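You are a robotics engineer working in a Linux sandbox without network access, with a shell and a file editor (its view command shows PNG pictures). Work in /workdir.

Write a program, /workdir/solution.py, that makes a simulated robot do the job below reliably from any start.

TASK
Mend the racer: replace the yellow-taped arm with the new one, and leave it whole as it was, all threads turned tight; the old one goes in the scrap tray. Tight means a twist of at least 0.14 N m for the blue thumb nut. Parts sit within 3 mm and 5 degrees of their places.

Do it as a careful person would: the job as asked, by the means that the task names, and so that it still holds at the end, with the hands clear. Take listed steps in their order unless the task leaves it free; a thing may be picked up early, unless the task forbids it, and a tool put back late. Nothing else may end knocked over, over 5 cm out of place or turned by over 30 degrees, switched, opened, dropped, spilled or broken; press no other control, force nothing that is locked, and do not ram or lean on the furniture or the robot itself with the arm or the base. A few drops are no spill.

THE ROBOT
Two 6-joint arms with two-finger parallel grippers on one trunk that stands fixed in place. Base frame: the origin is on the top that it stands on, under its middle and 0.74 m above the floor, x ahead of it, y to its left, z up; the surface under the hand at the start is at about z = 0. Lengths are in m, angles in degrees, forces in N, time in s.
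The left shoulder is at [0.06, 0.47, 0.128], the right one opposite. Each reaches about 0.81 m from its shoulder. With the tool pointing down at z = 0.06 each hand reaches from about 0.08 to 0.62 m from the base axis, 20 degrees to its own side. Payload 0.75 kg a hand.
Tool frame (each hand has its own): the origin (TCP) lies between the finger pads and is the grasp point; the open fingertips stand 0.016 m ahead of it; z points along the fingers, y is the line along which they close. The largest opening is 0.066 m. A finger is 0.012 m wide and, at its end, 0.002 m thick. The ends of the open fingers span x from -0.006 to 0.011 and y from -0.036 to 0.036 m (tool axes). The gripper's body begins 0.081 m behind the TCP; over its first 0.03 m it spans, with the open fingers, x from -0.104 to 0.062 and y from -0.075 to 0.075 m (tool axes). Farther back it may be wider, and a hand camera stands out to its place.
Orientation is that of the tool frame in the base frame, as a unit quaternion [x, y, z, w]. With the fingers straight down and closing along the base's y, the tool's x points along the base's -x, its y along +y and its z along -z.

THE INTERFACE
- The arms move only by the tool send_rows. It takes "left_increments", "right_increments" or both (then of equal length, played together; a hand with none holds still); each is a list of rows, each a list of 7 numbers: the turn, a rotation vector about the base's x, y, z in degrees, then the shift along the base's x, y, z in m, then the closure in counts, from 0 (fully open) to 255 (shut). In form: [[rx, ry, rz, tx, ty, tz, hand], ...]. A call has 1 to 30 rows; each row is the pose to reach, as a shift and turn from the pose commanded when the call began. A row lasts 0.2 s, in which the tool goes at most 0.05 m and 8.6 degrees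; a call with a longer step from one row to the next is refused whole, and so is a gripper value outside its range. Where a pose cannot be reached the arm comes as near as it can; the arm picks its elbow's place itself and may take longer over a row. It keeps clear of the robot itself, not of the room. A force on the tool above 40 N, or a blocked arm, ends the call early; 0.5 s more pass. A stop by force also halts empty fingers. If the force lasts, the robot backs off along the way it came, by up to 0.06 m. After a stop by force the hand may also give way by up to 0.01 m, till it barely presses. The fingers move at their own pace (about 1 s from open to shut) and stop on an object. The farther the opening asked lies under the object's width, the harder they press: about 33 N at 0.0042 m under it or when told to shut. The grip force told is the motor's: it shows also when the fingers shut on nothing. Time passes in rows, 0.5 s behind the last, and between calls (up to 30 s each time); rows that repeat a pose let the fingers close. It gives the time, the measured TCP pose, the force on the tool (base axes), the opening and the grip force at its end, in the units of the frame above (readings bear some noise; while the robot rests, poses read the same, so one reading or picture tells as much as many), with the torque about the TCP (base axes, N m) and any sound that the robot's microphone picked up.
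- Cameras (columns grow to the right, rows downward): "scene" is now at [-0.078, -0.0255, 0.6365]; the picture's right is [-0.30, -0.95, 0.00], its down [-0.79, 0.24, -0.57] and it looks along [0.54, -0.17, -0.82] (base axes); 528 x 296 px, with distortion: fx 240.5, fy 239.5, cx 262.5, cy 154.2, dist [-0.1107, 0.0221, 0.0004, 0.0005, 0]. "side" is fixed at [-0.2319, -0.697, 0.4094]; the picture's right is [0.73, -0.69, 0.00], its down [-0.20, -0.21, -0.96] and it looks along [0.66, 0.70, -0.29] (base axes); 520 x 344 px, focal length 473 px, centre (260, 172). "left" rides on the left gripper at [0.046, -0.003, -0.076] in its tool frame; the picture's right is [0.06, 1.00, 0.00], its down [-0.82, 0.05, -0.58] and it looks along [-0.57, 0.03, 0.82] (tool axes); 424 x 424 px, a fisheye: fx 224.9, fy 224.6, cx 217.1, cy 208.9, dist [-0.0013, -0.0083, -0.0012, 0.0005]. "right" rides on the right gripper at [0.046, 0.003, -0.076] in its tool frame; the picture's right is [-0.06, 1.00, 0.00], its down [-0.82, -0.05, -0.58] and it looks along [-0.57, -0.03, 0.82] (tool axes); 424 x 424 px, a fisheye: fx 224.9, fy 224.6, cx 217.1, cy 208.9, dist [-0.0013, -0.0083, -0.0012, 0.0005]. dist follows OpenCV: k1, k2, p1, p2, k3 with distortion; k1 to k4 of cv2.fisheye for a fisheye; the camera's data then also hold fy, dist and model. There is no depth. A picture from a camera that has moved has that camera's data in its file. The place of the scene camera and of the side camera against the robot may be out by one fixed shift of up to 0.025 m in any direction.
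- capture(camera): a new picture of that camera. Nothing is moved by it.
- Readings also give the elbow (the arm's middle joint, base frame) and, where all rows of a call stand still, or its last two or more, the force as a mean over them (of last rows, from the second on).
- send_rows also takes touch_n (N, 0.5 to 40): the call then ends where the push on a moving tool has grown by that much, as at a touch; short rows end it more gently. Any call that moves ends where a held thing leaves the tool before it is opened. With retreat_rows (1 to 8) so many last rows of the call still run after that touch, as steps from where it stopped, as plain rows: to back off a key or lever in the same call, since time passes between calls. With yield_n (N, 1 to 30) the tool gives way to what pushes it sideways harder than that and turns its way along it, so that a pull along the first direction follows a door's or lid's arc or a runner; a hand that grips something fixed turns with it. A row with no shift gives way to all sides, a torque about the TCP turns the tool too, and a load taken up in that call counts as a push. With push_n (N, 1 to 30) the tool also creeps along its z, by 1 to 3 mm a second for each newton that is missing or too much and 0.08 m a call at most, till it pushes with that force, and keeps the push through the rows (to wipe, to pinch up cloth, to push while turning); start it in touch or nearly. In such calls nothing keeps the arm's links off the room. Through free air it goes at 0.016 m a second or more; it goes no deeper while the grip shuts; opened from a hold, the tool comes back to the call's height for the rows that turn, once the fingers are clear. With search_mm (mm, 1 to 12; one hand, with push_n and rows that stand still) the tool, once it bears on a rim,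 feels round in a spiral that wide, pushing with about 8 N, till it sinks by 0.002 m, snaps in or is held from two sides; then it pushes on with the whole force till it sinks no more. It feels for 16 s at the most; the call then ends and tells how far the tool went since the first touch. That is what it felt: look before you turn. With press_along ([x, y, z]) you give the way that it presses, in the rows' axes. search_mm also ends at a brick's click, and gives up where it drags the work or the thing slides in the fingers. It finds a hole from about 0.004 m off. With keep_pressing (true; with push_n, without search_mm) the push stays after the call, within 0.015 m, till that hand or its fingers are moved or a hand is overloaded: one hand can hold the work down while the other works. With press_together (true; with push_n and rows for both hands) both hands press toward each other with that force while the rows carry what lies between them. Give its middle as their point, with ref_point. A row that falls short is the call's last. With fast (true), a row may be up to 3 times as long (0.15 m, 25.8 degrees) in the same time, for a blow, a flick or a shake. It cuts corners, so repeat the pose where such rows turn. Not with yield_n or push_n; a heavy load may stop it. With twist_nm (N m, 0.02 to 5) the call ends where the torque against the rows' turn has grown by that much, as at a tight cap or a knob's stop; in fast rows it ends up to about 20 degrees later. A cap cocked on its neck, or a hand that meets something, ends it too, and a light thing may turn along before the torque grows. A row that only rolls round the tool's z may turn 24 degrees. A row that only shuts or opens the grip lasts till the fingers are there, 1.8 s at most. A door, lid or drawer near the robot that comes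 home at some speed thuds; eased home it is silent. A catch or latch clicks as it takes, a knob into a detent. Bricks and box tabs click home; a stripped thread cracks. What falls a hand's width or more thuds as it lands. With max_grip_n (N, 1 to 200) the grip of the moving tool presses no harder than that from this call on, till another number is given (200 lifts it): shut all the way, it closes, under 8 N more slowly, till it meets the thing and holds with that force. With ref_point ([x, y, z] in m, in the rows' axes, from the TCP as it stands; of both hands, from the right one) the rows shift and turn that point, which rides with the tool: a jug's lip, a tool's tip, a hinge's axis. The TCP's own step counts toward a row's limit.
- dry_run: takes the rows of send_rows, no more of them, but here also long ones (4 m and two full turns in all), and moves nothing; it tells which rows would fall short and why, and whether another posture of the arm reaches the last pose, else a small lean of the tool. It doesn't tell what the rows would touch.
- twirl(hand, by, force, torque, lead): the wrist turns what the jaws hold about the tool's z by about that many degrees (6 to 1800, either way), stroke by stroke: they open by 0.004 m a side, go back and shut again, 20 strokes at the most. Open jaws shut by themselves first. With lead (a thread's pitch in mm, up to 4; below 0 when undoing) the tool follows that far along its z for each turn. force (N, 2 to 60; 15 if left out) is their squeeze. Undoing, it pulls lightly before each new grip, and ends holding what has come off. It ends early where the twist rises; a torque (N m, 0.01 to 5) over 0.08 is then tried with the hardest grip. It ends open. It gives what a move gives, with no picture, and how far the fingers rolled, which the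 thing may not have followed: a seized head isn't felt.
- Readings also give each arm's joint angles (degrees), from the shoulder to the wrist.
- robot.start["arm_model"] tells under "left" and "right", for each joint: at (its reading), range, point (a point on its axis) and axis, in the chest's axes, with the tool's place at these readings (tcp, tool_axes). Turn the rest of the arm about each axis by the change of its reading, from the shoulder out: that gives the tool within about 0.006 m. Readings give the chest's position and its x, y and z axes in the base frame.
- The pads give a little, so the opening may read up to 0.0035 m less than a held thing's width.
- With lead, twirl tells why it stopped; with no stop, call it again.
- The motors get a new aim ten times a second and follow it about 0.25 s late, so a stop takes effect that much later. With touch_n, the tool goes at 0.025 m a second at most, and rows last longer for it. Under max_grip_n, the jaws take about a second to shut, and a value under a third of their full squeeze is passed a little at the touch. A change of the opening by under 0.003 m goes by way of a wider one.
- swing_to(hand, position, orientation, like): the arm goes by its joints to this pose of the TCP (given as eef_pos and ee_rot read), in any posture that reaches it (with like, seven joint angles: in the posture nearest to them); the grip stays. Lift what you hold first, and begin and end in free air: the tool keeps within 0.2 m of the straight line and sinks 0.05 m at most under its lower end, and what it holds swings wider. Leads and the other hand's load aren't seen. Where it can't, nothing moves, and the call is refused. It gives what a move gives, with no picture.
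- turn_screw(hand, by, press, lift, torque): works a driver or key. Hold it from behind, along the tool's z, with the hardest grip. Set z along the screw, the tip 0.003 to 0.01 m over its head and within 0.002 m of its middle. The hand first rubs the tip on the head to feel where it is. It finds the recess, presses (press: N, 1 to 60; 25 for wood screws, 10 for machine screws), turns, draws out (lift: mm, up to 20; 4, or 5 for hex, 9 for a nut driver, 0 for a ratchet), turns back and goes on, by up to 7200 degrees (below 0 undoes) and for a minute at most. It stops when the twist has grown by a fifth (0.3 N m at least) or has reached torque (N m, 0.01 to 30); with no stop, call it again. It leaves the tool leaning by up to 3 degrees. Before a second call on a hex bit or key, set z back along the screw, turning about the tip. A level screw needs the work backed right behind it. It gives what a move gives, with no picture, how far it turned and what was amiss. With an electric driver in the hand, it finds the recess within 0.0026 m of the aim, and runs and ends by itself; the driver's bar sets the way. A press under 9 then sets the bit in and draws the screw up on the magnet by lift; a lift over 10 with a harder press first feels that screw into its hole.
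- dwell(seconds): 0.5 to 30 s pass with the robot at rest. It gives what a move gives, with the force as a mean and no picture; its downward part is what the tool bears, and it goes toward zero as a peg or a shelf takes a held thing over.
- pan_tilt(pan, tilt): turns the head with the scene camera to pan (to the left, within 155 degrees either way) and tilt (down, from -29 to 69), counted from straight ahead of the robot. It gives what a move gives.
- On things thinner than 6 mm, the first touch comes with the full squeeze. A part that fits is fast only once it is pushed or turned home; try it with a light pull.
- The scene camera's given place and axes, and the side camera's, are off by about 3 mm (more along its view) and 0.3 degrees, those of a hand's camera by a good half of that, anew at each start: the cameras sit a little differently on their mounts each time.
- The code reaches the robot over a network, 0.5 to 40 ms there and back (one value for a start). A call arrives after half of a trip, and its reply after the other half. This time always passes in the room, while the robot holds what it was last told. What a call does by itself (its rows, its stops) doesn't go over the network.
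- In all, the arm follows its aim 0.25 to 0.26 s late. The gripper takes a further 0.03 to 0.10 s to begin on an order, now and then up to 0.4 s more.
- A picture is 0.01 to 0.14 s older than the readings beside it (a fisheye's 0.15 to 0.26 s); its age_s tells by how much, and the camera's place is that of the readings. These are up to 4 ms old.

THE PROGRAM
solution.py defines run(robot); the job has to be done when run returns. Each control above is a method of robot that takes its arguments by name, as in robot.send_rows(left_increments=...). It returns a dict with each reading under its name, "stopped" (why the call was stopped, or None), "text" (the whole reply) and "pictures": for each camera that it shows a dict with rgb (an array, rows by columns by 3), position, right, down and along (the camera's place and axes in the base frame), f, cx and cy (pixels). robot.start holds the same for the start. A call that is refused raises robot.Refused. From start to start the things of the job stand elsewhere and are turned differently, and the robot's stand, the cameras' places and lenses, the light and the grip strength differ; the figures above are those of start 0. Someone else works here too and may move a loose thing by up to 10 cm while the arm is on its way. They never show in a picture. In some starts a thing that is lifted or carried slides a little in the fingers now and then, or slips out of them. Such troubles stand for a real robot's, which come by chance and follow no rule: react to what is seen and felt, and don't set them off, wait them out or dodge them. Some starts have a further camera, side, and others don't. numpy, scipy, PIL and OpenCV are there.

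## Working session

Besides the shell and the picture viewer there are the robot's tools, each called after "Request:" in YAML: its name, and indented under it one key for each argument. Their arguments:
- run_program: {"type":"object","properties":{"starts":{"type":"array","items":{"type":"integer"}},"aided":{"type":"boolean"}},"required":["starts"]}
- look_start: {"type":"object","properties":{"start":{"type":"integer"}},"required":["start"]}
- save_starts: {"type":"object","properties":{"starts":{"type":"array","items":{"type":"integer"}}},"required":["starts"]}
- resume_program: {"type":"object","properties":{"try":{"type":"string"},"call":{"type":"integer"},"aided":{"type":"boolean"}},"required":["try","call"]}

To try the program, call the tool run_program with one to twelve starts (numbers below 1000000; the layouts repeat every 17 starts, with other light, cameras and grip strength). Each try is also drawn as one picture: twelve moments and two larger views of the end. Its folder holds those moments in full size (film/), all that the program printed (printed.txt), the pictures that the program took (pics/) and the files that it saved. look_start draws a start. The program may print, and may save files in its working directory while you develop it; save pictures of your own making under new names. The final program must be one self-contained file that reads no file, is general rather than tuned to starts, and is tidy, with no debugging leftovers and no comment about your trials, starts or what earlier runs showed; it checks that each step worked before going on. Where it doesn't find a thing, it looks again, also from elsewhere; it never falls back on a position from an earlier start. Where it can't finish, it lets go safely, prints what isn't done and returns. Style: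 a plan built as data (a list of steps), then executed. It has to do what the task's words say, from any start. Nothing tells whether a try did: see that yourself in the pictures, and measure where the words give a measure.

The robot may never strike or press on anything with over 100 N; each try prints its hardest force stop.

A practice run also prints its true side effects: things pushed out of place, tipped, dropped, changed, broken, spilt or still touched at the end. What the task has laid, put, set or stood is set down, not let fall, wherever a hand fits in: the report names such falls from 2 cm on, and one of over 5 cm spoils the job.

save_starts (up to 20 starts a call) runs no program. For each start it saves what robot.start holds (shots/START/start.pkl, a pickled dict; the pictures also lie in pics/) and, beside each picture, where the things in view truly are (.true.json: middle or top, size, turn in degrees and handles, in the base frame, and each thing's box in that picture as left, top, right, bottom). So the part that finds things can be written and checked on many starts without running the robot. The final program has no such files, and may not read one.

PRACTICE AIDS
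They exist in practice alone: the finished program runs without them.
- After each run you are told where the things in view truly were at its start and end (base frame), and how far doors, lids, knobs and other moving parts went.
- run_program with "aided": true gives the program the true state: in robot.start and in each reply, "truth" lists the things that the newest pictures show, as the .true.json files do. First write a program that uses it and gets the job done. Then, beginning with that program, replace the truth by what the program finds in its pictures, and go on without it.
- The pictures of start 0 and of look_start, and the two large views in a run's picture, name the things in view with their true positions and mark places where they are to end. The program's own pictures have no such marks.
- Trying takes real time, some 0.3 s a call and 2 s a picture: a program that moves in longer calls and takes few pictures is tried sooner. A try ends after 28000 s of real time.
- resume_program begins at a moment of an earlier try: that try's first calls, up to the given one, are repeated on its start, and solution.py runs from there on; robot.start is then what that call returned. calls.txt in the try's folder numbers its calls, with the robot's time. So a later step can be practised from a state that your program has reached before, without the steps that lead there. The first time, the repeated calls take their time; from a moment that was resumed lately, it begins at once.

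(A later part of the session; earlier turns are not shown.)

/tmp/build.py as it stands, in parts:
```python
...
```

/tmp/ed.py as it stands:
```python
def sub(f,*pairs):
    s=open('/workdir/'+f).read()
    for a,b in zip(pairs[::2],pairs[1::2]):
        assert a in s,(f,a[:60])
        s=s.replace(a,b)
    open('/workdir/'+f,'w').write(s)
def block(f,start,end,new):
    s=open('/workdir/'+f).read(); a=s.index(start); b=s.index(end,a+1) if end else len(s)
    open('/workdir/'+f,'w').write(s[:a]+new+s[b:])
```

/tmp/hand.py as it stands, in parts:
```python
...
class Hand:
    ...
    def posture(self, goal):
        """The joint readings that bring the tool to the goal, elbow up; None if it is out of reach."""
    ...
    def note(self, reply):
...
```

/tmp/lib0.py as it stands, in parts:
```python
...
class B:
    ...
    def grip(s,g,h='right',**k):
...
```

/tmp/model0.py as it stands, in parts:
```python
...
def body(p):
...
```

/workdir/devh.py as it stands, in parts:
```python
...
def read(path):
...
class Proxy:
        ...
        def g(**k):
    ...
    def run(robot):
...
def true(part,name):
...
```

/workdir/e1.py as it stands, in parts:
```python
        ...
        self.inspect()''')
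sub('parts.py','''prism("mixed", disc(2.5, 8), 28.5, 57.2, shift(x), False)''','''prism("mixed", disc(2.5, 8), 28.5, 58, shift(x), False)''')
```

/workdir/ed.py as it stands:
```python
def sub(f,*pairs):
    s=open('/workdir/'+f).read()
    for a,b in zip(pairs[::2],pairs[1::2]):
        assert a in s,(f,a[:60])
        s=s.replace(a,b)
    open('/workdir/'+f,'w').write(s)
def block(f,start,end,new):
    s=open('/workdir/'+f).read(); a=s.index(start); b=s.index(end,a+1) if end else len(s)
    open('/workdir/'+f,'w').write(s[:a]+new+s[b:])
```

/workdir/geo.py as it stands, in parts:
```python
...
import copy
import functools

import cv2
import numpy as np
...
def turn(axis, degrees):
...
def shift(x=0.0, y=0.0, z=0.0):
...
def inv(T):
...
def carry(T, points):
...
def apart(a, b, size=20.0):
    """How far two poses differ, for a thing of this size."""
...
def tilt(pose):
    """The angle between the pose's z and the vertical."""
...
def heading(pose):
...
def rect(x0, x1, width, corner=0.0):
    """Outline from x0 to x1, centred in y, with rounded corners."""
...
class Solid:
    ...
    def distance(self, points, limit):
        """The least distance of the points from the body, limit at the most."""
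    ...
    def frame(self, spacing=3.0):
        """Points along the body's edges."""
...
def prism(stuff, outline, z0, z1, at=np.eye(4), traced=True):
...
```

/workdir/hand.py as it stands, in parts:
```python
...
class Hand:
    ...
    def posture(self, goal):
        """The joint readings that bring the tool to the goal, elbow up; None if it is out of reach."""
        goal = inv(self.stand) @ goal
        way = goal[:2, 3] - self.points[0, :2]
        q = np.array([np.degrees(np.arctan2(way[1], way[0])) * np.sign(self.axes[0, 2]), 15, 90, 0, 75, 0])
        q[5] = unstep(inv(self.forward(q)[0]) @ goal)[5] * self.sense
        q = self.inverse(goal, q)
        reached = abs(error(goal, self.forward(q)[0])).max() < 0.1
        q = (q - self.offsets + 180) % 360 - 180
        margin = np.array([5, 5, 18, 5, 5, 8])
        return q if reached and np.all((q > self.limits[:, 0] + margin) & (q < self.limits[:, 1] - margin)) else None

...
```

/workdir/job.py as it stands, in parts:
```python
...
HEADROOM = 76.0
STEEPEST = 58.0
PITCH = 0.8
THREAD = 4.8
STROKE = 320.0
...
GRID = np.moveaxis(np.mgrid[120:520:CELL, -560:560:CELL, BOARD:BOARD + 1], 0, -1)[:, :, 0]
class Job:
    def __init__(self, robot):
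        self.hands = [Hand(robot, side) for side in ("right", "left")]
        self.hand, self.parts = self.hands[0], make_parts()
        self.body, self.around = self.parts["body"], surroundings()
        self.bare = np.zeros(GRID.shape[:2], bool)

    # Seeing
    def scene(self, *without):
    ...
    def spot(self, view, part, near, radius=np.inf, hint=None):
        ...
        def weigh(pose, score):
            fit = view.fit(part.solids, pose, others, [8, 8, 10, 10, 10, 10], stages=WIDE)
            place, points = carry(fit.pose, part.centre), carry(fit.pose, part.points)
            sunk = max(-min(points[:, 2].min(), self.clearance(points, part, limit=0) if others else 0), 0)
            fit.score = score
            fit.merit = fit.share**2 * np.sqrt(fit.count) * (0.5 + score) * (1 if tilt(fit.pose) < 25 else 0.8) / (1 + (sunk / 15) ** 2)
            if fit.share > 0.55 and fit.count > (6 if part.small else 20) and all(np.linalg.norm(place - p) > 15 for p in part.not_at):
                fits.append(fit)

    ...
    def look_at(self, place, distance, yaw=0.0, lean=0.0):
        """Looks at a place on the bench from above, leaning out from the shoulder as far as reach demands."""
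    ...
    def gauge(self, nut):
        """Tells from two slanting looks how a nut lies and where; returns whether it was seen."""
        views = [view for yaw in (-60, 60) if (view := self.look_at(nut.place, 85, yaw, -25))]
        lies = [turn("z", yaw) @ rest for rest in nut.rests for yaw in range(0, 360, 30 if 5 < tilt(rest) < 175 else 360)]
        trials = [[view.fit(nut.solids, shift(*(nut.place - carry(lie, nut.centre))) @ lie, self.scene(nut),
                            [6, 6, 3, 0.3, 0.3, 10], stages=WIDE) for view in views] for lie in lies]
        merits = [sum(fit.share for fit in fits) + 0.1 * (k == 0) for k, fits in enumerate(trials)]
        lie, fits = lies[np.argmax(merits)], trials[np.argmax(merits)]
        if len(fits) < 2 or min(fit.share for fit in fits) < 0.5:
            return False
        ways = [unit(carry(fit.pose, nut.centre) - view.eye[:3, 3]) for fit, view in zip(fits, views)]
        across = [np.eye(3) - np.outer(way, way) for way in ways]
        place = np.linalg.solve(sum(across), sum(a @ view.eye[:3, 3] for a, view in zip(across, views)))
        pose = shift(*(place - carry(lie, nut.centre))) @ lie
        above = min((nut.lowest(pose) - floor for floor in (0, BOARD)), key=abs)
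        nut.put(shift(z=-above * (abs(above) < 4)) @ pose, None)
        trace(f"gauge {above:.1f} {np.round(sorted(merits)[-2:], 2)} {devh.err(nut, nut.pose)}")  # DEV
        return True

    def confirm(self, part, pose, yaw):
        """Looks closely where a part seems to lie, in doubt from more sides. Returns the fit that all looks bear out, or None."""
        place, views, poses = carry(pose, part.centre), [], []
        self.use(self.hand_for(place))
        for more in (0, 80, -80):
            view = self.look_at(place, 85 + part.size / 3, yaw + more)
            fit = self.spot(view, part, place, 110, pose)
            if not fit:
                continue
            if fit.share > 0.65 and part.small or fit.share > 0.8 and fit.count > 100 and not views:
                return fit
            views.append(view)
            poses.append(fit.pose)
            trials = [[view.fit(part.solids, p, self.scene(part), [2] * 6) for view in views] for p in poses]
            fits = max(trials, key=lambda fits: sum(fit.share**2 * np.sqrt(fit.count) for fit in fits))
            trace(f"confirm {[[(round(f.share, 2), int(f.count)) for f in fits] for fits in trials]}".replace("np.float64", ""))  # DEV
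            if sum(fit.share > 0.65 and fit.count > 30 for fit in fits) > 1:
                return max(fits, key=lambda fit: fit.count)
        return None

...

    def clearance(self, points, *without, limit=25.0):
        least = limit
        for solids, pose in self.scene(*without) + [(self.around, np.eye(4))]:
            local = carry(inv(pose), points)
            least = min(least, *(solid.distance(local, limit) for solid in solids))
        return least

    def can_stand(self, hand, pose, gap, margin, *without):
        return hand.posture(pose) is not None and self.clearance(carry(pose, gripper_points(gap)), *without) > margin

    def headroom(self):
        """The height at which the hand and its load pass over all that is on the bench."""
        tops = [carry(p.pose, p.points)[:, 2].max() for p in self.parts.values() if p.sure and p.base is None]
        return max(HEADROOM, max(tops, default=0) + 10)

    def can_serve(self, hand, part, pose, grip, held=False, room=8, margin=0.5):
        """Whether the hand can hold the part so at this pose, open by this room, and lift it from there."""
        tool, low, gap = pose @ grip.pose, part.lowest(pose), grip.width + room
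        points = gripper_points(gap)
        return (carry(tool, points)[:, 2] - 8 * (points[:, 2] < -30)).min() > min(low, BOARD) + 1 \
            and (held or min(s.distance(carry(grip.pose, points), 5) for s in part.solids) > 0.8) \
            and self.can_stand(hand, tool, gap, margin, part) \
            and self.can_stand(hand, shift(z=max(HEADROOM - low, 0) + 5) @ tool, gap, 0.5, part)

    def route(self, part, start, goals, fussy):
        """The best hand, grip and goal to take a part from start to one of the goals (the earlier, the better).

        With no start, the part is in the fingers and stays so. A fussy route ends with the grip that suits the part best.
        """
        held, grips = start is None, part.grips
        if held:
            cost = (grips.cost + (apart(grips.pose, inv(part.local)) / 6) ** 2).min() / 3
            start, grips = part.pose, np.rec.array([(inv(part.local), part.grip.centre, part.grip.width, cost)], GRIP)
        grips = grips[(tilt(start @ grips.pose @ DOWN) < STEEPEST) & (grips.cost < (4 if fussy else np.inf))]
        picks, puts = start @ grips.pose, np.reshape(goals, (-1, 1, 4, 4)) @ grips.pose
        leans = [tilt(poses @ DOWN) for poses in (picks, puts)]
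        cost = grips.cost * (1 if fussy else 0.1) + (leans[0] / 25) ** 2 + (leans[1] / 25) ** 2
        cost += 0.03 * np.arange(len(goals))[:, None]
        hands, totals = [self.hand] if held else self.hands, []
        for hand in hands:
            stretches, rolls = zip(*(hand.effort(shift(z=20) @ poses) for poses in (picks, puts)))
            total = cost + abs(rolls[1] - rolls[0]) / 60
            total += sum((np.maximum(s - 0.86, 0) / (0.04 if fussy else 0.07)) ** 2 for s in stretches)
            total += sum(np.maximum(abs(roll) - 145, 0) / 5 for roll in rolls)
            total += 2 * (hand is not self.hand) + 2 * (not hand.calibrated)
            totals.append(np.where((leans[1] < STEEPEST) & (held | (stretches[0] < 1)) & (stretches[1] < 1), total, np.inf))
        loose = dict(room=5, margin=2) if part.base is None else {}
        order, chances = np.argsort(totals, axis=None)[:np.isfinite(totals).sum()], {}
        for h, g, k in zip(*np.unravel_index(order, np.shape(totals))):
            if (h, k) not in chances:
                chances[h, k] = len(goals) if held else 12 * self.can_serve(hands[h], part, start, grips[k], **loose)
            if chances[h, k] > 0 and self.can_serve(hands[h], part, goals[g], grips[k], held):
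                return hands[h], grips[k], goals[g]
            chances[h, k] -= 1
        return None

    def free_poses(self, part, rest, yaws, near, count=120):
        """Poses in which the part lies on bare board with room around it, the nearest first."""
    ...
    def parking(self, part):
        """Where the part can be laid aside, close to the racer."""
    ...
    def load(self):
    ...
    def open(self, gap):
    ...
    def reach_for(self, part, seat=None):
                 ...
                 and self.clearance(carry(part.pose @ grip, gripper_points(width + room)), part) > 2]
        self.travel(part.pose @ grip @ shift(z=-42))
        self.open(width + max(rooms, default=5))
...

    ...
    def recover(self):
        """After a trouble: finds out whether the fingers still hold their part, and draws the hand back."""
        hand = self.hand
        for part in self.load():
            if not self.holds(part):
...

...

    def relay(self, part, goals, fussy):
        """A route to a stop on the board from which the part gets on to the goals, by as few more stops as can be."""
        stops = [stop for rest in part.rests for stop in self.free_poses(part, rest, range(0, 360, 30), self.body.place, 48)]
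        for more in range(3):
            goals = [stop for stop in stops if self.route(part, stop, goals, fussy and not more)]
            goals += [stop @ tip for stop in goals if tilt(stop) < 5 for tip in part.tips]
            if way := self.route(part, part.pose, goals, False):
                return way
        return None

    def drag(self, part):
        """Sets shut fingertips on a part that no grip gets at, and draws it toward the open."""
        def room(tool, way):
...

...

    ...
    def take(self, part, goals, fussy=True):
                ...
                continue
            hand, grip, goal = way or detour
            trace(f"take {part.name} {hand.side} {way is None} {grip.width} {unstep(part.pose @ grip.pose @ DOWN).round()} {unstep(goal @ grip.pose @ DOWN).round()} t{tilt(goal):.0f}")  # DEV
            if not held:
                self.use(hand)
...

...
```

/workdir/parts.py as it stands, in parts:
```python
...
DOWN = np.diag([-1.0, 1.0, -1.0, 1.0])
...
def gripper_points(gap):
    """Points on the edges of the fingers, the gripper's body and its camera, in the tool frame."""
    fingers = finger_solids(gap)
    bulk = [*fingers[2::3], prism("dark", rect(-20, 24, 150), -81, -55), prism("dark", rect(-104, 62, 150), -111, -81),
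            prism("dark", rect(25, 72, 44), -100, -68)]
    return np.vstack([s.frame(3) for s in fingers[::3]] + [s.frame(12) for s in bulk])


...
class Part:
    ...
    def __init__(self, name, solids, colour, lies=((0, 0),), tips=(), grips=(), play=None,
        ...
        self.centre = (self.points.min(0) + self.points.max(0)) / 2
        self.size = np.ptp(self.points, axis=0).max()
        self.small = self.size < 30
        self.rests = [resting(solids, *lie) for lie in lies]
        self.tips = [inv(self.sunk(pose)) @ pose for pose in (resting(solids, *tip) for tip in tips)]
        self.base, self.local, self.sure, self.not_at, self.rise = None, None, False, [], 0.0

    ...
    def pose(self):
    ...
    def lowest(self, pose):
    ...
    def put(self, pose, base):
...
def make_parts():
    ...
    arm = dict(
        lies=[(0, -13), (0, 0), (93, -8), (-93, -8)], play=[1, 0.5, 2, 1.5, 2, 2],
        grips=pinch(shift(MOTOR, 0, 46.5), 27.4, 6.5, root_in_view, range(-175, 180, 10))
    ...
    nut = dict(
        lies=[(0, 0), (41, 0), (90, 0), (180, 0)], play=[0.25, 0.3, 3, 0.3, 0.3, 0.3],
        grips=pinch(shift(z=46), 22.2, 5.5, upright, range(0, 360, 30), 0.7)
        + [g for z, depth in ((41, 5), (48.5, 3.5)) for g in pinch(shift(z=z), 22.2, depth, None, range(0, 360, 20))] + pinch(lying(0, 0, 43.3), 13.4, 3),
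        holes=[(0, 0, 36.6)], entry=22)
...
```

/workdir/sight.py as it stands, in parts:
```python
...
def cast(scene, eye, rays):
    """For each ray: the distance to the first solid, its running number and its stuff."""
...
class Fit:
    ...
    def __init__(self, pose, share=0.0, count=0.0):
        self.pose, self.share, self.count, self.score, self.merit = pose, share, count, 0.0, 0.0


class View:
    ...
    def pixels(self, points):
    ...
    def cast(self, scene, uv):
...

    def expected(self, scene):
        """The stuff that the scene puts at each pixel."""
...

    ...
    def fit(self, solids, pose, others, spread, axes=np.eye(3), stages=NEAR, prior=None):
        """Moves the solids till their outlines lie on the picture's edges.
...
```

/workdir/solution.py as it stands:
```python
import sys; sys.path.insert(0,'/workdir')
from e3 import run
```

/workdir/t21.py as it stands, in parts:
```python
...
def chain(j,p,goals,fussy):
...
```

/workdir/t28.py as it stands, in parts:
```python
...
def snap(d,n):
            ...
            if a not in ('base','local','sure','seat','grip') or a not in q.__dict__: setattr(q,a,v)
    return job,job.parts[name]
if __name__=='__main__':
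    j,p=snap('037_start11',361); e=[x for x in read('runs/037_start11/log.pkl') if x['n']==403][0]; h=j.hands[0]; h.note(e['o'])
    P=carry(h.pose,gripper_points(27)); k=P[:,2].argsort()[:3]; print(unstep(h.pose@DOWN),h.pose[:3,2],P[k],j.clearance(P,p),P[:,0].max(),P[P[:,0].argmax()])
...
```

```bash
cd /workdir && python3 - <<'E'
from ed import *
sub('sight.py','''        self.pose, self.share, self.count, self.score, self.merit = pose, share, count, 0.0, 0.0
''','''        self.pose, self.share, self.count, self.score, self.merit = pose, share, count, 0.0, 0.0
        self.weight = share**2 * np.sqrt(count)
''','''    def expected(self, scene):''','''    def shows(self, point, scene):
        """Whether nothing of the scene hides this point."""
        return self.cast(scene, self.pixels([point]))[0][0] > np.linalg.norm(point - self.eye[:3, 3]) - 5

    def expected(self, scene):''')
sub('job.py','fit.merit = fit.share**2 * np.sqrt(fit.count) * (0.5','fit.merit = fit.weight * (0.5',
'sum(fit.share**2 * np.sqrt(fit.count) for fit in fits))','sum(fit.weight for fit in fits))',
'''        views = [view for yaw in (-60, 60) if (view := self.look_at(nut.place, 85, yaw, -25))]
''','''        views = (self.look_at(nut.place, 85, yaw, -25) for yaw in (-60, 60, 0, 130, -130))
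        views = list(itertools.islice((view for view in views if view and view.shows(nut.place, self.scene(nut))), 2))
''','merits = [sum(fit.share for fit in fits) + 0.1 * (k == 0) for k, fits in enumerate(trials)]','merits = [sum(fit.weight for fit in fits) for fits in trials]')
sub('geo.py','import functools\n','import functools\nimport itertools\n')
sub('hand.py','''        margin = np.array([5, 5, 18, 5, 5, 8])
        return q if reached and np.all(''','''        margin = np.array([5, 5, 18, 5, 5, 8])
        return q if reached and q[4] > 20 and np.all(''','elbow up; None','elbow up and wrist bent; None')
sub('parts.py','''    return np.vstack([s.frame(3) for s in fingers[::3]] + [s.frame(12) for s in bulk])''','''    faces = [np.mgrid[-90:62:15, -60:61:15, -81:-80], np.mgrid[-5:24:15, -60:61:15, -55:-54]]
    return np.vstack([s.frame(3) for s in fingers[::3]] + [s.frame(12) for s in bulk] + [face.reshape(3, -1).T for face in faces])''','Points on the edges of the fingers','Points on the fingers')
E
cat > t31.py <<'E'
from t28 import *
j,p=snap('037_start11',361); e=[x for x in read('runs/037_start11/log.pkl') if x['n']==403][0]; h=j.hands[0]; h.note(e['o'])
P=carry(h.pose,gripper_points(27)); print(len(P),j.clearance(P,p),h.q,h.limits.T)
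for q in j.parts.values():
    if q.local is not None and q is not p:
        L=carry(inv(q.pose),P); d=np.array([(L@s.normals.T-s.offsets).max(1) for s in q.solids]).min(0); print(q.name,d.min().round(1),gripper_points(27)[d.argmin()],P[d.argmin()])
j,p=snap('037_start7',289); print(p.name,p.place,tilt(p.pose))
p.put(shift(*(p.place-carry(p.rests[3],p.centre))[:2])@p.rests[3],None)
for kw in (dict(room=5,margin=2),dict(room=8,margin=.5),dict(room=3,margin=.5)):
  for h in j.hands[:1]:
    G=[g for g in p.grips if tilt(p.pose@g.pose@DOWN)<STEEPEST and j.can_serve(h,p,p.pose,g,**kw)]
    print(kw,len(G),sorted(collections.Counter((g.width,g.centre[2],round(tilt(p.pose@g.pose@DOWN))) for g in G).items()))
E
python3 t31.py 2>&1 | sed 's/np.float64//g'
```

```text
639 6.292195017308316 [ 43.5  28.7  92.6 -41.7  84.8 -34.9] [[-175. -104.    2. -175. -105. -175.]
 [ 175.   70.  178.  175.  126.  175.]]
body 42.1 [-104.    51.9 -111. ] [ 365.2 -143.2   66.3]
tray 181.2 [-104.  -75. -111.] [ 489.  -133.8   93.1]
canopy 29.3 [-80.3  75.  -81. ] [ 346.9 -182.5   55.5]
plate 63.7 [-20.  75. -55.] [ 347.  -244.6   76.7]
front nut 27.5 [-104.    28.8  -81. ] [ 393.9 -161.4   49.6]
rear nut 154.1 [-104.   75. -111.] [ 342.8 -144.9   61.5]
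old arm 157.9 [-104.   -28.8 -111. ] [ 444.  -137.3   83.4]
arm 1 60.9 [-104.   75. -111.] [ 342.8 -144.9   61.5]
arm 2 78.3 [-104.   75. -111.] [ 342.8 -144.9   61.5]
arm 3 6.3 [-104.    17.3  -81. ] [ 405.2 -160.5   52. ]
front nut [ 420.1 -140.6   15.8] 180.0
{'room': 5, 'margin': 2} 77 [(((22.2), (41.0), 0), 13), (((22.2), (41.0), 10), 27), (((22.2), (41.0), 20), 23), (((22.2), (41.0), 30), 11), (((22.2), (41.0), 40), 3)]
{'room': 8, 'margin': 0.5} 79 [(((22.2), (41.0), 0), 13), (((22.2), (41.0), 10), 27), (((22.2), (41.0), 20), 24), (((22.2), (41.0), 30), 11), (((22.2), (41.0), 40), 4)]
{'room': 3, 'margin': 0.5} 80 [(((22.2), (41.0), 0), 13), (((22.2), (41.0), 10), 27), (((22.2), (41.0), 20), 25), (((22.2), (41.0), 30), 11), (((22.2), (41.0), 40), 4)]
```

```bash
cd /workdir && grep -E "take |TROUBLE|===" runs/037_start11/trace.txt | sed 's/  */ /g' | tail -n +12 | cut -c1-170; ls runs/037_start11/snap*
```

```text
 216 360.4 take old arm right False 27.4 [ 248. -144. 54. 47. 1. -172.] [ 400. 80. 58. 38. 12. -142.] t0
 240 394.9 === lay the taped arm in the scrap tray
 240 394.9 take new arm right False 27.4 [ 399. -341. 58. -4. -1. -41.] [ 421. -308. 57. -4. -1. -41.] t13
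 259 430.0 === dropped new arm
 267 448.2 take new arm right True 5.6 [ 298. -123. 31. -13. 10. 121.] [ 250. 69. 31. 22. 10. -148.] t93
 287 510.3 take new arm right True 27.4 [316. 90. 32. 19. -24. 119.] [314. 87. 39. 16. -27. 120.] t93
 307 564.5 take new arm right True 27.4 [317. 86. 33. 18. -23. 119.] [293. 109. 39. 8. -28. 91.] t93
 327 615.8 take new arm right True 27.4 [295. 108. 32. 11. -25. 90.] [313. 89. 39. 8. -28. 91.] t93
 345 667.7 take new arm right True 27.4 [314. 88. 32. 11. -25. 90.] [313. 89. 39. 8. -28. 91.] t93
 361 711.6 take new arm right True 27.4 [315. 87. 32. 19. -18. 89.] [ 408. -336. 39. 3. -23. 30.] t93
 383 771.8 take new arm right False 27.4 [ 407. -343. 34. 30. -36. 22.] [ 427. -294. 52. -44. 24. 84.] t13
 403 806.3 TROUBLE regain new arm: the hand has come down on something
 404 808.2 take new arm right False 27.4 [ 430. -289. 95. -43. 22. 85.] [ 427. -293. 51. -43. 24. 85.] t13
 408 814.8 TROUBLE regain new arm: the hand has come down on something
 409 816.7 take new arm right False 27.4 [ 429. -290. 95. -43. 22. 85.] [ 427. -293. 52. -43. 24. 85.] t13
 413 823.4 TROUBLE regain new arm: the hand has come down on something
 415 826.4 === RESULT new arm False tilt 13
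runs/037_start11/snap_267.pkl
runs/037_start11/snap_287.pkl
runs/037_start11/snap_307.pkl
runs/037_start11/snap_327.pkl
runs/037_start11/snap_345.pkl
runs/037_start11/snap_361.pkl
```

```bash
cd /workdir && cat > t31.py <<'E'
from t28 import *
for n in (267,287,307,327,345,361):
    j,p=snap('037_start11',n); P=turn('z',-heading(p.pose))@p.pose
    print(n,Rotation.from_matrix(P[:3,:3]).as_euler('xyz',degrees=True),'low',p.lowest(p.pose).round(1),'motor z',carry(p.pose,(103,0,46.5))[2].round(1),'root z',carry(p.pose,(16,0,31))[2].round(1))
for r in p.rests: print(Rotation.from_matrix(r[:3,:3]).as_euler('xyz',degrees=True),'motor z',carry(r,(103,0,46.5))[2].round(1),'root z',carry(r,(16,0,31))[2].round(1))
from scipy.spatial import ConvexHull
pts=np.vstack([s.corners for s in p.solids]); H=ConvexHull(pts)
for com in ([88,0,38],[80,0,36],[95,0,42]):
  print(com)
  seen=[]
  for s,e in zip(H.simplices,H.equations):
    n=e[:3]; q=com-(n@com+e[3])*n; A=pts[s]; w=np.linalg.lstsq(np.vstack([A.T,np.ones(3)]),np.r_[q,1],rcond=None)[0]
    if w.min()>-0.02:
        up=-n; print('  roll',np.degrees(np.arctan2(up[1],up[2])).round(0),'pitch',np.degrees(-np.arcsin(up[0])).round(0),'h',round(-(n@com+e[3]),1))
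E
python3 t31.py 2>&1 | sed 's/np.float64//g'; python3 - <<'E'
import json,glob
f=glob.glob('/workdir/shots/8/pics/*scene*.true.json')[0]; T=json.load(open(f)); T=T if isinstance(T,list) else T.get('things',T)
print([ {k:v for k,v in t.items() if k!='box'} for t in T if 'arm' in t['name'] and t.get('tilt',0)>20])
E
```

```text
267 [88.3 -3.3  0. ] low 8.2 motor z 23.7 root z 18.2
287 [93.3 -4.2  0. ] low 7.2 motor z 21.4 root z 16.0
307 [92.7 -4.1  0. ] low 7.9 motor z 22.3 root z 16.7
327 [92.6 -4.3  0. ] low 7.3 motor z 21.6 root z 15.8
345 [92.6 -4.2  0. ] low 7.3 motor z 21.7 root z 16.0
361 [93.2 -4.3  0. ] low 7.5 motor z 21.7 root z 16.2
[  0. -13.   0.] motor z 46.4 root z 11.8
[0. 0. 0.] motor z 46.5 root z 31.0
[93. -8.  0.] motor z 28.7 root z 17.4
[-93.  -8.   0.] motor z 28.7 root z 17.4
[88, 0, 38]
  roll 93.0 pitch -4.0 h 13.5
  roll 137.0 pitch -12.0 h 17.9
  roll -137.0 pitch -12.0 h 17.9
  roll -93.0 pitch -4.0 h 13.5
  roll 0.0 pitch -13.0 h 25.7
  roll -180.0 pitch -20.0 h 21.0
  roll 0.0 pitch 62.0 h 30.8
  roll -180.0 pitch 87.0 h 29.6
  roll 180.0 pitch 44.0 h 31.5
[80, 0, 36]
  roll 93.0 pitch -4.0 h 13.0
  roll -93.0 pitch -4.0 h 13.0
  roll 0.0 pitch -13.0 h 21.9
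  roll -180.0 pitch -20.0 h 20.1
  roll 0.0 pitch 62.0 h 36.9
  roll -180.0 pitch 87.0 h 37.7
  roll 180.0 pitch 44.0 h 38.5
[95, 0, 42]
  roll 93.0 pitch -4.0 h 13.8
  roll 137.0 pitch -12.0 h 16.5
  roll -137.0 pitch -12.0 h 16.5
  roll -93.0 pitch -4.0 h 13.8
  roll 0.0 pitch -13.0 h 31.2
  roll -180.0 pitch -20.0 h 19.7
  roll -180.0 pitch 87.0 h 22.3
  roll 180.0 pitch 44.0 h 23.7
[{'name': 'arm', 'centre': [0.466, -0.494, 0.016], 'size': [0.102, 0.03, 0.057], 'yaw': -122.0, 'tilt': 93, 'foot_top_z': [-0.002, 0.034]}]
```

```bash
cd /workdir && python3 - <<'E'
from ed import *
sub('parts.py','(93, -8), (-93, -8)','(93, -4), (-93, -4)','None, range(0, 360, 20))] + pinch','None, range(0, 360, 15))]\n        + pinch',
'''    bulk = [*fingers[2::3], prism("dark", rect(-20, 24, 150), -81, -55), prism("dark", rect(-104, 62, 150), -111, -81),
            prism("dark", rect(25, 72, 44), -100, -68)]
    faces = [np.mgrid[-90:62:15, -60:61:15, -81:-80], np.mgrid[-5:24:15, -60:61:15, -55:-54]]
''','''    bulk = [*fingers[2::3], prism("dark", rect(-23, 27, 156), -76, -52), prism("dark", rect(-110, 66, 160), -111, -76),
            prism("dark", rect(25, 76, 50), -100, -64)]
    faces = [np.mgrid[-95:62:16, -64:65:16, -76:-75], np.mgrid[-6:24:16, -64:65:16, -52:-51]]
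''',
'''        self.base, self.local, self.sure, self.not_at''','''        self.spins = [turn("z", a) for a in range(30, 180, 30) if self.small]
        self.base, self.local, self.sure, self.not_at''')
sub('job.py',
'''        return (carry(tool, points)[:, 2] - 8 * (points[:, 2] < -30)).min()''','''        return (carry(tool, points)[:, 2] - 3 * (points[:, 2] < -30)).min()''',
'''            and self.can_stand(hand, shift(z=max(HEADROOM - low, 0) + 5) @ tool, gap, 0.5, part)
''','''            and self.can_stand(hand, shift(z=max(HEADROOM - low, 0) + 5) @ tool, gap, 0.5, part) \\
            and self.can_stand(hand, tool @ shift(z=-BACK), gap, 0.5, part)
''','shift(z=-42))','shift(z=-BACK))','STEEPEST = 58.0\n','STEEPEST = 58.0\nBACK = 42.0\n',
'def route(self, part, start, goals, fussy):','def route(self, part, start, goals, fussy, margin=2):','room=5, margin=2) if','room=5, margin=margin) if',
'if self.route(part, stop, goals, fussy and not more)]','if self.route(part, stop, goals, fussy and not more, 6)]',
'for stop in goals if tilt(stop) < 5 for tip in part.tips]','for stop in goals for tip in (part.tips if tilt(stop) < 5 else part.spins)]',
'''        cost += 0.03 * np.arange(len(goals))[:, None]
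''','''        cost += 0.03 * np.arange(len(goals))[:, None]
        for pose in self.shunned:
            cost += 2 * (apart(picks, pose, 80) < 20) + 2 * (apart(puts, pose, 80) < 20)
''','''        self.bare = np.zeros(GRID.shape[:2], bool)
''','''        self.bare, self.planned, self.shunned = np.zeros(GRID.shape[:2], bool), [], []
''','''            hand, grip, goal = way or detour
''','''            hand, grip, goal = way or detour
            self.planned = [pose @ grip.pose for pose in (part.pose, goal) if np.linalg.norm(pose[:3, 3] - self.body.pose[:3, 3]) > 0]
''')
E
python3 - <<'E'
import re
s=open('/workdir/job.py').read()
print(re.findall(r'.*planned.*',s))
E
```

```text
['        self.bare, self.planned, self.shunned = np.zeros(GRID.shape[:2], bool), [], []', '            self.planned = [pose @ grip.pose for pose in (part.pose, goal) if np.linalg.norm(pose[:3, 3] - self.body.pose[:3, 3]) > 0]']
```

```bash
cd /workdir && python3 - <<'E'
from ed import *
sub('job.py','''            self.planned = [pose @ grip.pose for pose in (part.pose, goal) if np.linalg.norm(pose[:3, 3] - self.body.pose[:3, 3]) > 0]
''','''            self.planned = [part.pose @ grip.pose, goal @ grip.pose]
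''','''        """After a trouble: finds out whether the fingers still hold their part, and draws the hand back."""
        hand = self.hand
''','''        """After a trouble: shuns the pose it came at, finds out whether the fingers still hold their part, and draws back."""
        hand = self.hand
        self.shunned += sorted(self.planned, key=lambda pose: apart(pose, hand.pose))[:1]
''')
sub('t28.py',"    return job,job.parts[name]","    job.planned,job.shunned=[],[]\n    return job,job.parts[name]")
E
cat t11.py | head -30
cat > t31.py <<'E'
from t28 import *
j,p=snap('037_start7',289); p.put(shift(*(p.place-carry(p.rests[3],p.centre))[:2])@p.rests[3],None); chain(j,p,lambda:j.parking(p),False)
j,p=snap('037_start7',1091); p.put(shift(*(p.place-carry(p.rests[3],p.centre))[:2])@p.rests[3],None); print(p.place); chain(j,p,lambda:[j.body.pose@p.seat@shift(z=4.8)@turn('z',a) for a in range(0,360,45)],True)
j,p=snap('037_start11',267); chain(j,p,lambda:j.parking(p),False)
j,p=snap('037_start11',287); chain(j,p,lambda:[j.body.pose@p.seat],True)
E
python3 t31.py 2>&1 | sed 's/np.float64//g'
```

```text
import sys,time,pickle,glob; from job import *
import devh
np.set_printoptions(precision=1,suppress=True,linewidth=180)
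class R: start={'time_s':2}
def ck(d,k):
    f=sorted(glob.glob(f'/workdir/runs/{d}/ck_*.pkl'),key=lambda f:float(f.split('ck_')[1].split('_')[0]))[k]
    import parts; parts.Grips=type('Grips',(),{})
    job=pickle.loads(pickle.load(open(f,'rb'))[0])
    for n,p in make_parts().items():
        q=job.parts[n]
        for a,v in p.__dict__.items():
            if a not in ('base','local','sure','seat') or a not in q.__dict__: setattr(q,a,v)
    return job
def tray_goals(j,part):
    tray = j.parts["tray"].pose
    floor = shift(*tray[:2, 3], 4) @ turn("z", heading(tray))
    return [floor @ shift(x) @ turn("z", yaw) @ shift(-carry(rest, part.centre)[0]) @ rest
                 for rest in part.rests[:2] for x in (0, -16, 16) for yaw in (0, 180, -12, 168, 12, 192)]
if __name__=='__main__':
    for d in ('015_start0','015_start14'):
        j=ck(d,4); p=j.parts['old arm']; t=time.time()
        h,g,goal=j.route(p,p.pose,tray_goals(j,p),False)
        for T in (p.pose@g,goal@g): print(h.side,unstep(T@DOWN),h.posture(T),h.effort(T),time.time()-t)
  NONE 186s
[325.7  63.3  15.8]
  NONE 146s
   right 5.6 [76.   0.  31.2] lean 17 -> 16 tilt 93 at [260.  100.   21.3] 34s
   right 27.4 [103.    0.   46.5] lean 35 -> 57 tilt 13 at [240.  120.   29.1] 2s
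   right 27.4 [103.    0.   46.5] lean 23 -> 23 tilt 93 at [260.  100.   21.3] 31s
   left 27.4 [103.    0.   46.5] lean 44 -> 50 tilt 0 at [280.  80.  37.] 10s
   right 27.4 [103.    0.   46.5] lean 30 -> 30 tilt 0 at [ 280.8 -117.8   36.4] 0s
```

```bash
cd /workdir && cat > t31.py <<'E'
from t28 import *
j,p=snap('037_start7',289); p.put(shift(*(p.place-carry(p.rests[3],p.centre))[:2])@p.rests[3],None)
G=j.parking(p); h=j.hands[0]
def why(hand,part,pose,grip,room=8,margin=.5):
    tool, low, gap = pose @ grip.pose, part.lowest(pose), grip.width + room
    points = gripper_points(gap)
    return [round(float((carry(tool, points)[:, 2] - 3 * (points[:, 2] < -30)).min()-min(low, BOARD)),1), round(float(min(s.distance(carry(grip.pose, points), 5) for s in part.solids)),1), j.can_stand(hand, tool, gap, margin, part),j.can_stand(hand, shift(z=max(HEADROOM - low, 0) + 5) @ tool, gap, 0.5, part), j.can_stand(hand, tool @ shift(z=-BACK), gap, 0.5, part)]
for r in p.rests[1:3]:
    S=j.free_poses(p,r,range(0,360,30),j.body.place,12); t=time.time()
    W=[j.route(p,s,G,False,6) for s in S]; print(tilt(r),[w is not None for w in W],time.time()-t)
s=S[0]
for spin in (0,90,180):
  print('spin',spin)
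  for g in p.grips:
    a,b=tilt(p.pose@g.pose@DOWN),tilt(s@turn('z',spin)@g.pose@DOWN)
    if a<STEEPEST and b<STEEPEST and abs((s@turn('z',spin)@g.pose)[2,1])<.1 and g.centre[2]==41: print(round(a),round(b),why(h,p,p.pose,g,5,2),why(h,p,s@turn('z',spin),g))
E
python3 t31.py 2>&1 | sed 's/np.float64//g'
```

```text
41.0 [True, True, True, True, True, True, True, True, True, True, True, True, True, True] 2.222282648086548
89.99999999999999 [False, False, False, False, False, False, False, False, False, False, False, False, False, False, False, False, False, False, False, False] 2.465229034423828
spin 0
50 40 [-1.1, 2.7, np.True_, True, np.True_] [2.6, 4.2, False, False, False]
40 50 [2.0, 2.7, np.True_, True, True] [-22.2, 4.2, False, False, False]
40 50 [0.8, 2.7, np.True_, True, np.True_] [0.7, 4.2, False, False, False]
50 40 [-24.0, 2.7, np.True_, np.True_, np.True_] [3.8, 4.2, False, False, False]
spin 90
50 40 [-1.1, 2.7, False, False, False] [2.6, 4.2, False, False, False]
40 50 [2.0, 2.7, np.False_, False, False] [-22.2, 4.2, False, False, False]
40 50 [0.8, 2.7, False, False, False] [0.7, 4.2, False, False, False]
50 40 [-24.0, 2.7, False, False, False] [3.8, 4.2, False, False, False]
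spin 180
40 50 [0.8, 2.7, np.False_, False, False] [0.7, 4.2, False, False, False]
50 40 [-24.0, 2.7, False, False, False] [3.8, 4.2, False, False, False]
50 40 [-1.1, 2.7, False, False, False] [2.6, 4.2, False, False, False]
40 50 [2.0, 2.7, np.False_, False, False] [-22.2, 4.2, False, False, False]
```

```bash
cd /workdir && python3 - <<'E'
from ed import *
sub('parts.py','lies=[(0, 0), (41, 0), (90, 0), (180, 0)]','lies=[(0, 0), (41, 0), (90, 0), (106, 0), (180, 0)]')
E
cat > t31.py <<'E'
from t28 import *
import cProfile,pstats
j,p=snap('037_start7',289); p.put(shift(*(p.place-carry(p.rests[-1],p.centre))[:2])@p.rests[-1],None)
cProfile.run('chain(j,p,lambda:j.parking(p),False)','prof'); pstats.Stats('prof').sort_stats('cumtime').print_stats(14)
E
python3 t31.py 2>&1 | sed 's/np.float64//g' | cut -c1-150 | grep -v '^$'
```

```text
   right 22.2 [ 0.  0. 41.] lean 40 -> 34 tilt 106 at [300.   80.   21.3] 133s
   left 22.2 [ 0.  0. 46.] lean 26 -> 39 tilt 41 at [300.  100.   17.5] 47s
   left 22.2 [ 0.  0. 46.] lean 21 -> 20 tilt 0 at [300.  100.   15.7] 2s
Wed Dec 23 07:07:43 2026    prof
         40530403 function calls (40352395 primitive calls) in 181.644 seconds
   Ordered by: cumulative time
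   List reduced from 244 to 14 due to restriction <14>
   ncalls  tottime  percall  cumtime  percall filename:lineno(function)
        1    0.000    0.000  181.644  181.644 {built-in method builtins.exec}
        1    0.000    0.000  181.644  181.644 <string>:1(<module>)
        1    0.001    0.001  181.644  181.644 /workdir/t21.py:9(chain)
        2    0.450    0.225  176.605   88.303 /workdir/job.py:565(relay)
      759   14.441    0.019  152.490    0.201 /workdir/job.py:331(route)
     4554   10.941    0.002   77.283    0.017 /workdir/job.py:349(<genexpr>)
     3036   36.632    0.012   66.277    0.022 /workdir/hand.py:88(effort)
    12691    0.879    0.000   55.868    0.004 /workdir/job.py:306(clearance)
    27068    0.456    0.000   55.783    0.002 /workdir/job.py:321(can_serve)
  1399349   19.223    0.000   51.914    0.000 /workdir/geo.py:155(distance)
     6057    0.052    0.000   51.888    0.009 /workdir/job.py:313(can_stand)
  1510229    0.786    0.000   51.316    0.000 /workdir/job.py:310(<genexpr>)
  4564843   38.421    0.000   38.421    0.000 {method 'reduce' of 'numpy.ufunc' objects}
```

```bash
cd /workdir && python3 - <<'E'
from ed import *
block('job.py','    def relay(self','    def drag(self','''    def relay(self, part, goals, fussy):
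        """A route to a stop on the board from which the part gets on to the goals, by as few more stops as can be."""
        left = [stop for rest in part.rests for stop in self.free_poses(part, rest, range(0, 360, 30), self.body.place, 36)]
        for more in range(3):
            leads_on = [self.route(part, stop, goals[:72], fussy and not more, 6) is not None for stop in left]
            goals, left = ([stop for stop, good in zip(left, leads_on) if good == kind] for kind in (True, False))
            goals += [stop @ tip for stop in goals if tilt(stop) < 5 for tip in part.tips]
            if way := self.route(part, part.pose, [goal @ spin for spin in part.spins for goal in goals], False):
                return way
        return None

''')
block('job.py','    def clearance(self','    def headroom(self','''    def clearance(self, points, *without, limit=25.0):
        """The least distance of the points from the surroundings and the parts, limit at the most."""
        distances = [solid.distance(points, limit) for solid in self.around]
        for part in self.parts.values():
            if part.local is not None and part not in without:
                local = carry(inv(part.pose), points)
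                local = local[(abs(local - part.centre) < part.extent / 2 + limit).all(1)]
                distances += [solid.distance(local, limit) for solid in part.solids if len(local)]
        return min(distances)

    def can_stand(self, hand, pose, gap, margin, *without):
        points = carry(pose, gripper_points(gap))
        return self.clearance(points, *without, limit=margin) >= margin and hand.posture(pose) is not None

''')
sub('job.py','''        picks, puts = start @ grips.pose, np.reshape(goals, (-1, 1, 4, 4)) @ grips.pose
        leans = [tilt(poses @ DOWN) for poses in (picks, puts)]
        cost = grips.cost * (1 if fussy else 0.1) + (leans[0] / 25) ** 2 + (leans[1] / 25) ** 2
        cost += 0.03 * np.arange(len(goals))[:, None]
''','''        goals = np.reshape(goals, (-1, 4, 4))
        to, by = np.nonzero(goals[:, 2, :3] @ grips.pose[:, :3, 2].T < -np.cos(np.radians(STEEPEST)))
        picks, puts = start @ grips.pose[by], goals[to] @ grips.pose[by]
        cost = grips.cost[by] * (1 if fussy else 0.1) + sum((tilt(poses @ DOWN) / 25) ** 2 for poses in (picks, puts)) + 0.03 * to
''','''np.where((leans[1] < STEEPEST) & (held |''','''np.where((held |''',
'''        for h, g, k in zip(*np.unravel_index(order, np.shape(totals))):
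''','''        for h, pair in zip(*np.divmod(order, len(to))):
            g, k = to[pair], by[pair]
''')
sub('parts.py','range(30, 180, 30) if self.small]','range(0, 180, 30 if self.small else 180)]','''        self.size = np.ptp(self.points, axis=0).max()
''','''        self.extent = np.ptp(self.points, axis=0)
        self.size = self.extent.max()
''')
E
cat > t31.py <<'E'
from t28 import *
import cProfile,pstats
j,p=snap('037_start7',289); p.put(shift(*(p.place-carry(p.rests[-1],p.centre))[:2])@p.rests[-1],None)
cProfile.run('chain(j,p,lambda:j.parking(p),False)','prof'); pstats.Stats('prof').sort_stats('cumtime').print_stats(12)
j,p=snap('037_start7',1091); p.put(shift(*(p.place-carry(p.rests[-1],p.centre))[:2])@p.rests[-1],None); print(p.place); chain(j,p,lambda:[j.body.pose@p.seat@shift(z=4.8)@turn('z',a) for a in range(0,360,45)],True)
j,p=snap('037_start11',267); chain(j,p,lambda:j.parking(p),False)
j,p=snap('037_start11',287); chain(j,p,lambda:[j.body.pose@p.seat],True)
E
python3 t31.py 2>&1 | sed 's/np.float64//g' | cut -c1-150 | grep -v '^$'
```

```text
   right 22.2 [ 0.  0. 41.] lean 40 -> 34 tilt 106 at [300.   80.   21.3] 24s
   left 22.2 [ 0.  0. 46.] lean 26 -> 39 tilt 41 at [300.  100.   17.5] 15s
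   left 22.2 [ 0.  0. 46.] lean 21 -> 20 tilt 0 at [300.  100.   15.7] 1s
Wed Dec 23 07:08:54 2026    prof
         13884925 function calls (13755096 primitive calls) in 39.953 seconds
   Ordered by: cumulative time
   List reduced from 245 to 12 due to restriction <12>
   ncalls  tottime  percall  cumtime  percall filename:lineno(function)
        1    0.000    0.000   39.953   39.953 {built-in method builtins.exec}
        1    0.000    0.000   39.953   39.953 <string>:1(<module>)
        1    0.001    0.001   39.953   39.953 /workdir/t21.py:9(chain)
        2    0.110    0.055   38.175   19.087 /workdir/job.py:570(relay)
      501    2.648    0.005   31.870    0.064 /workdir/job.py:335(route)
    14958    0.225    0.000   16.358    0.001 /workdir/job.py:325(can_serve)
     4712    0.031    0.000   14.113    0.003 /workdir/job.py:316(can_stand)
    10396    2.035    0.000   13.372    0.001 /workdir/job.py:306(clearance)
     3006    1.368    0.000   11.359    0.004 /workdir/job.py:353(<genexpr>)
     2004    5.066    0.003    9.959    0.005 /workdir/hand.py:88(effort)
   290768    3.540    0.000    8.859    0.000 /workdir/geo.py:155(distance)
       13    0.270    0.021    7.968    0.613 /workdir/job.py:370(free_poses)
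[325.7  63.3  15.8]
   left 22.2 [ 0.  0. 41.] lean 30 -> 44 tilt 106 at [320.  100.   21.3] 25s
   left 22.2 [ 0.   0.  48.5] lean 30 -> 41 tilt 41 at [280.  100.   17.5] 6s
   left 22.2 [ 0.  0. 46.] lean 41 -> 0 tilt 0 at [285.7 -23.   49. ] 0s
   right 5.6 [76.   0.  31.2] lean 17 -> 16 tilt 93 at [260.  100.   21.3] 15s
   left 27.4 [103.    0.   46.5] lean 35 -> 57 tilt 13 at [280.   80.   29.1] 2s
   right 27.4 [103.    0.   46.5] lean 23 -> 23 tilt 93 at [260.  100.   21.3] 9s
   left 27.4 [103.    0.   46.5] lean 44 -> 50 tilt 0 at [280.  80.  37.] 4s
   right 27.4 [103.    0.   46.5] lean 30 -> 30 tilt 0 at [ 280.8 -117.8   36.4] 0s
```

```bash
cd /workdir && python3 build.py dev && cat solution.py && cat inject.txt | head -3; cat sm.sh; python3 -c "print([(s,s%17) for s in (2014,2015,2003,2007,2013,2000)])"
```

```text
import sys; sys.path.insert(0,'/workdir')
from main import run
import devh,sight
devh.patch(sight.View)
#!/bin/bash
# sm.sh run : troubles and stops, compact
for d in /workdir/runs/$1*; do echo "## $(basename $d)"; grep "TROUBLE\|cpu\| ! \|Error" $d/trace.txt | grep -v "heard: pop\|torque grew\|N.\]$" | sed 's/send_rows//; s/TROUBLE //; s/  */ /g' | awk '{k=$0; sub(/^ *[0-9]+ [0-9.]+ /,"",k); if(k!=p){ if(c>1) printf " x%d",c; printf "%s%s %s", (p?"\n":""), $1, substr(k,1,110); c=1} else c++; p=k} END{print ""}'; done
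[(2014, 8), (2015, 9), (2003, 14), (2007, 1), (2013, 7), (2000, 11)]
```

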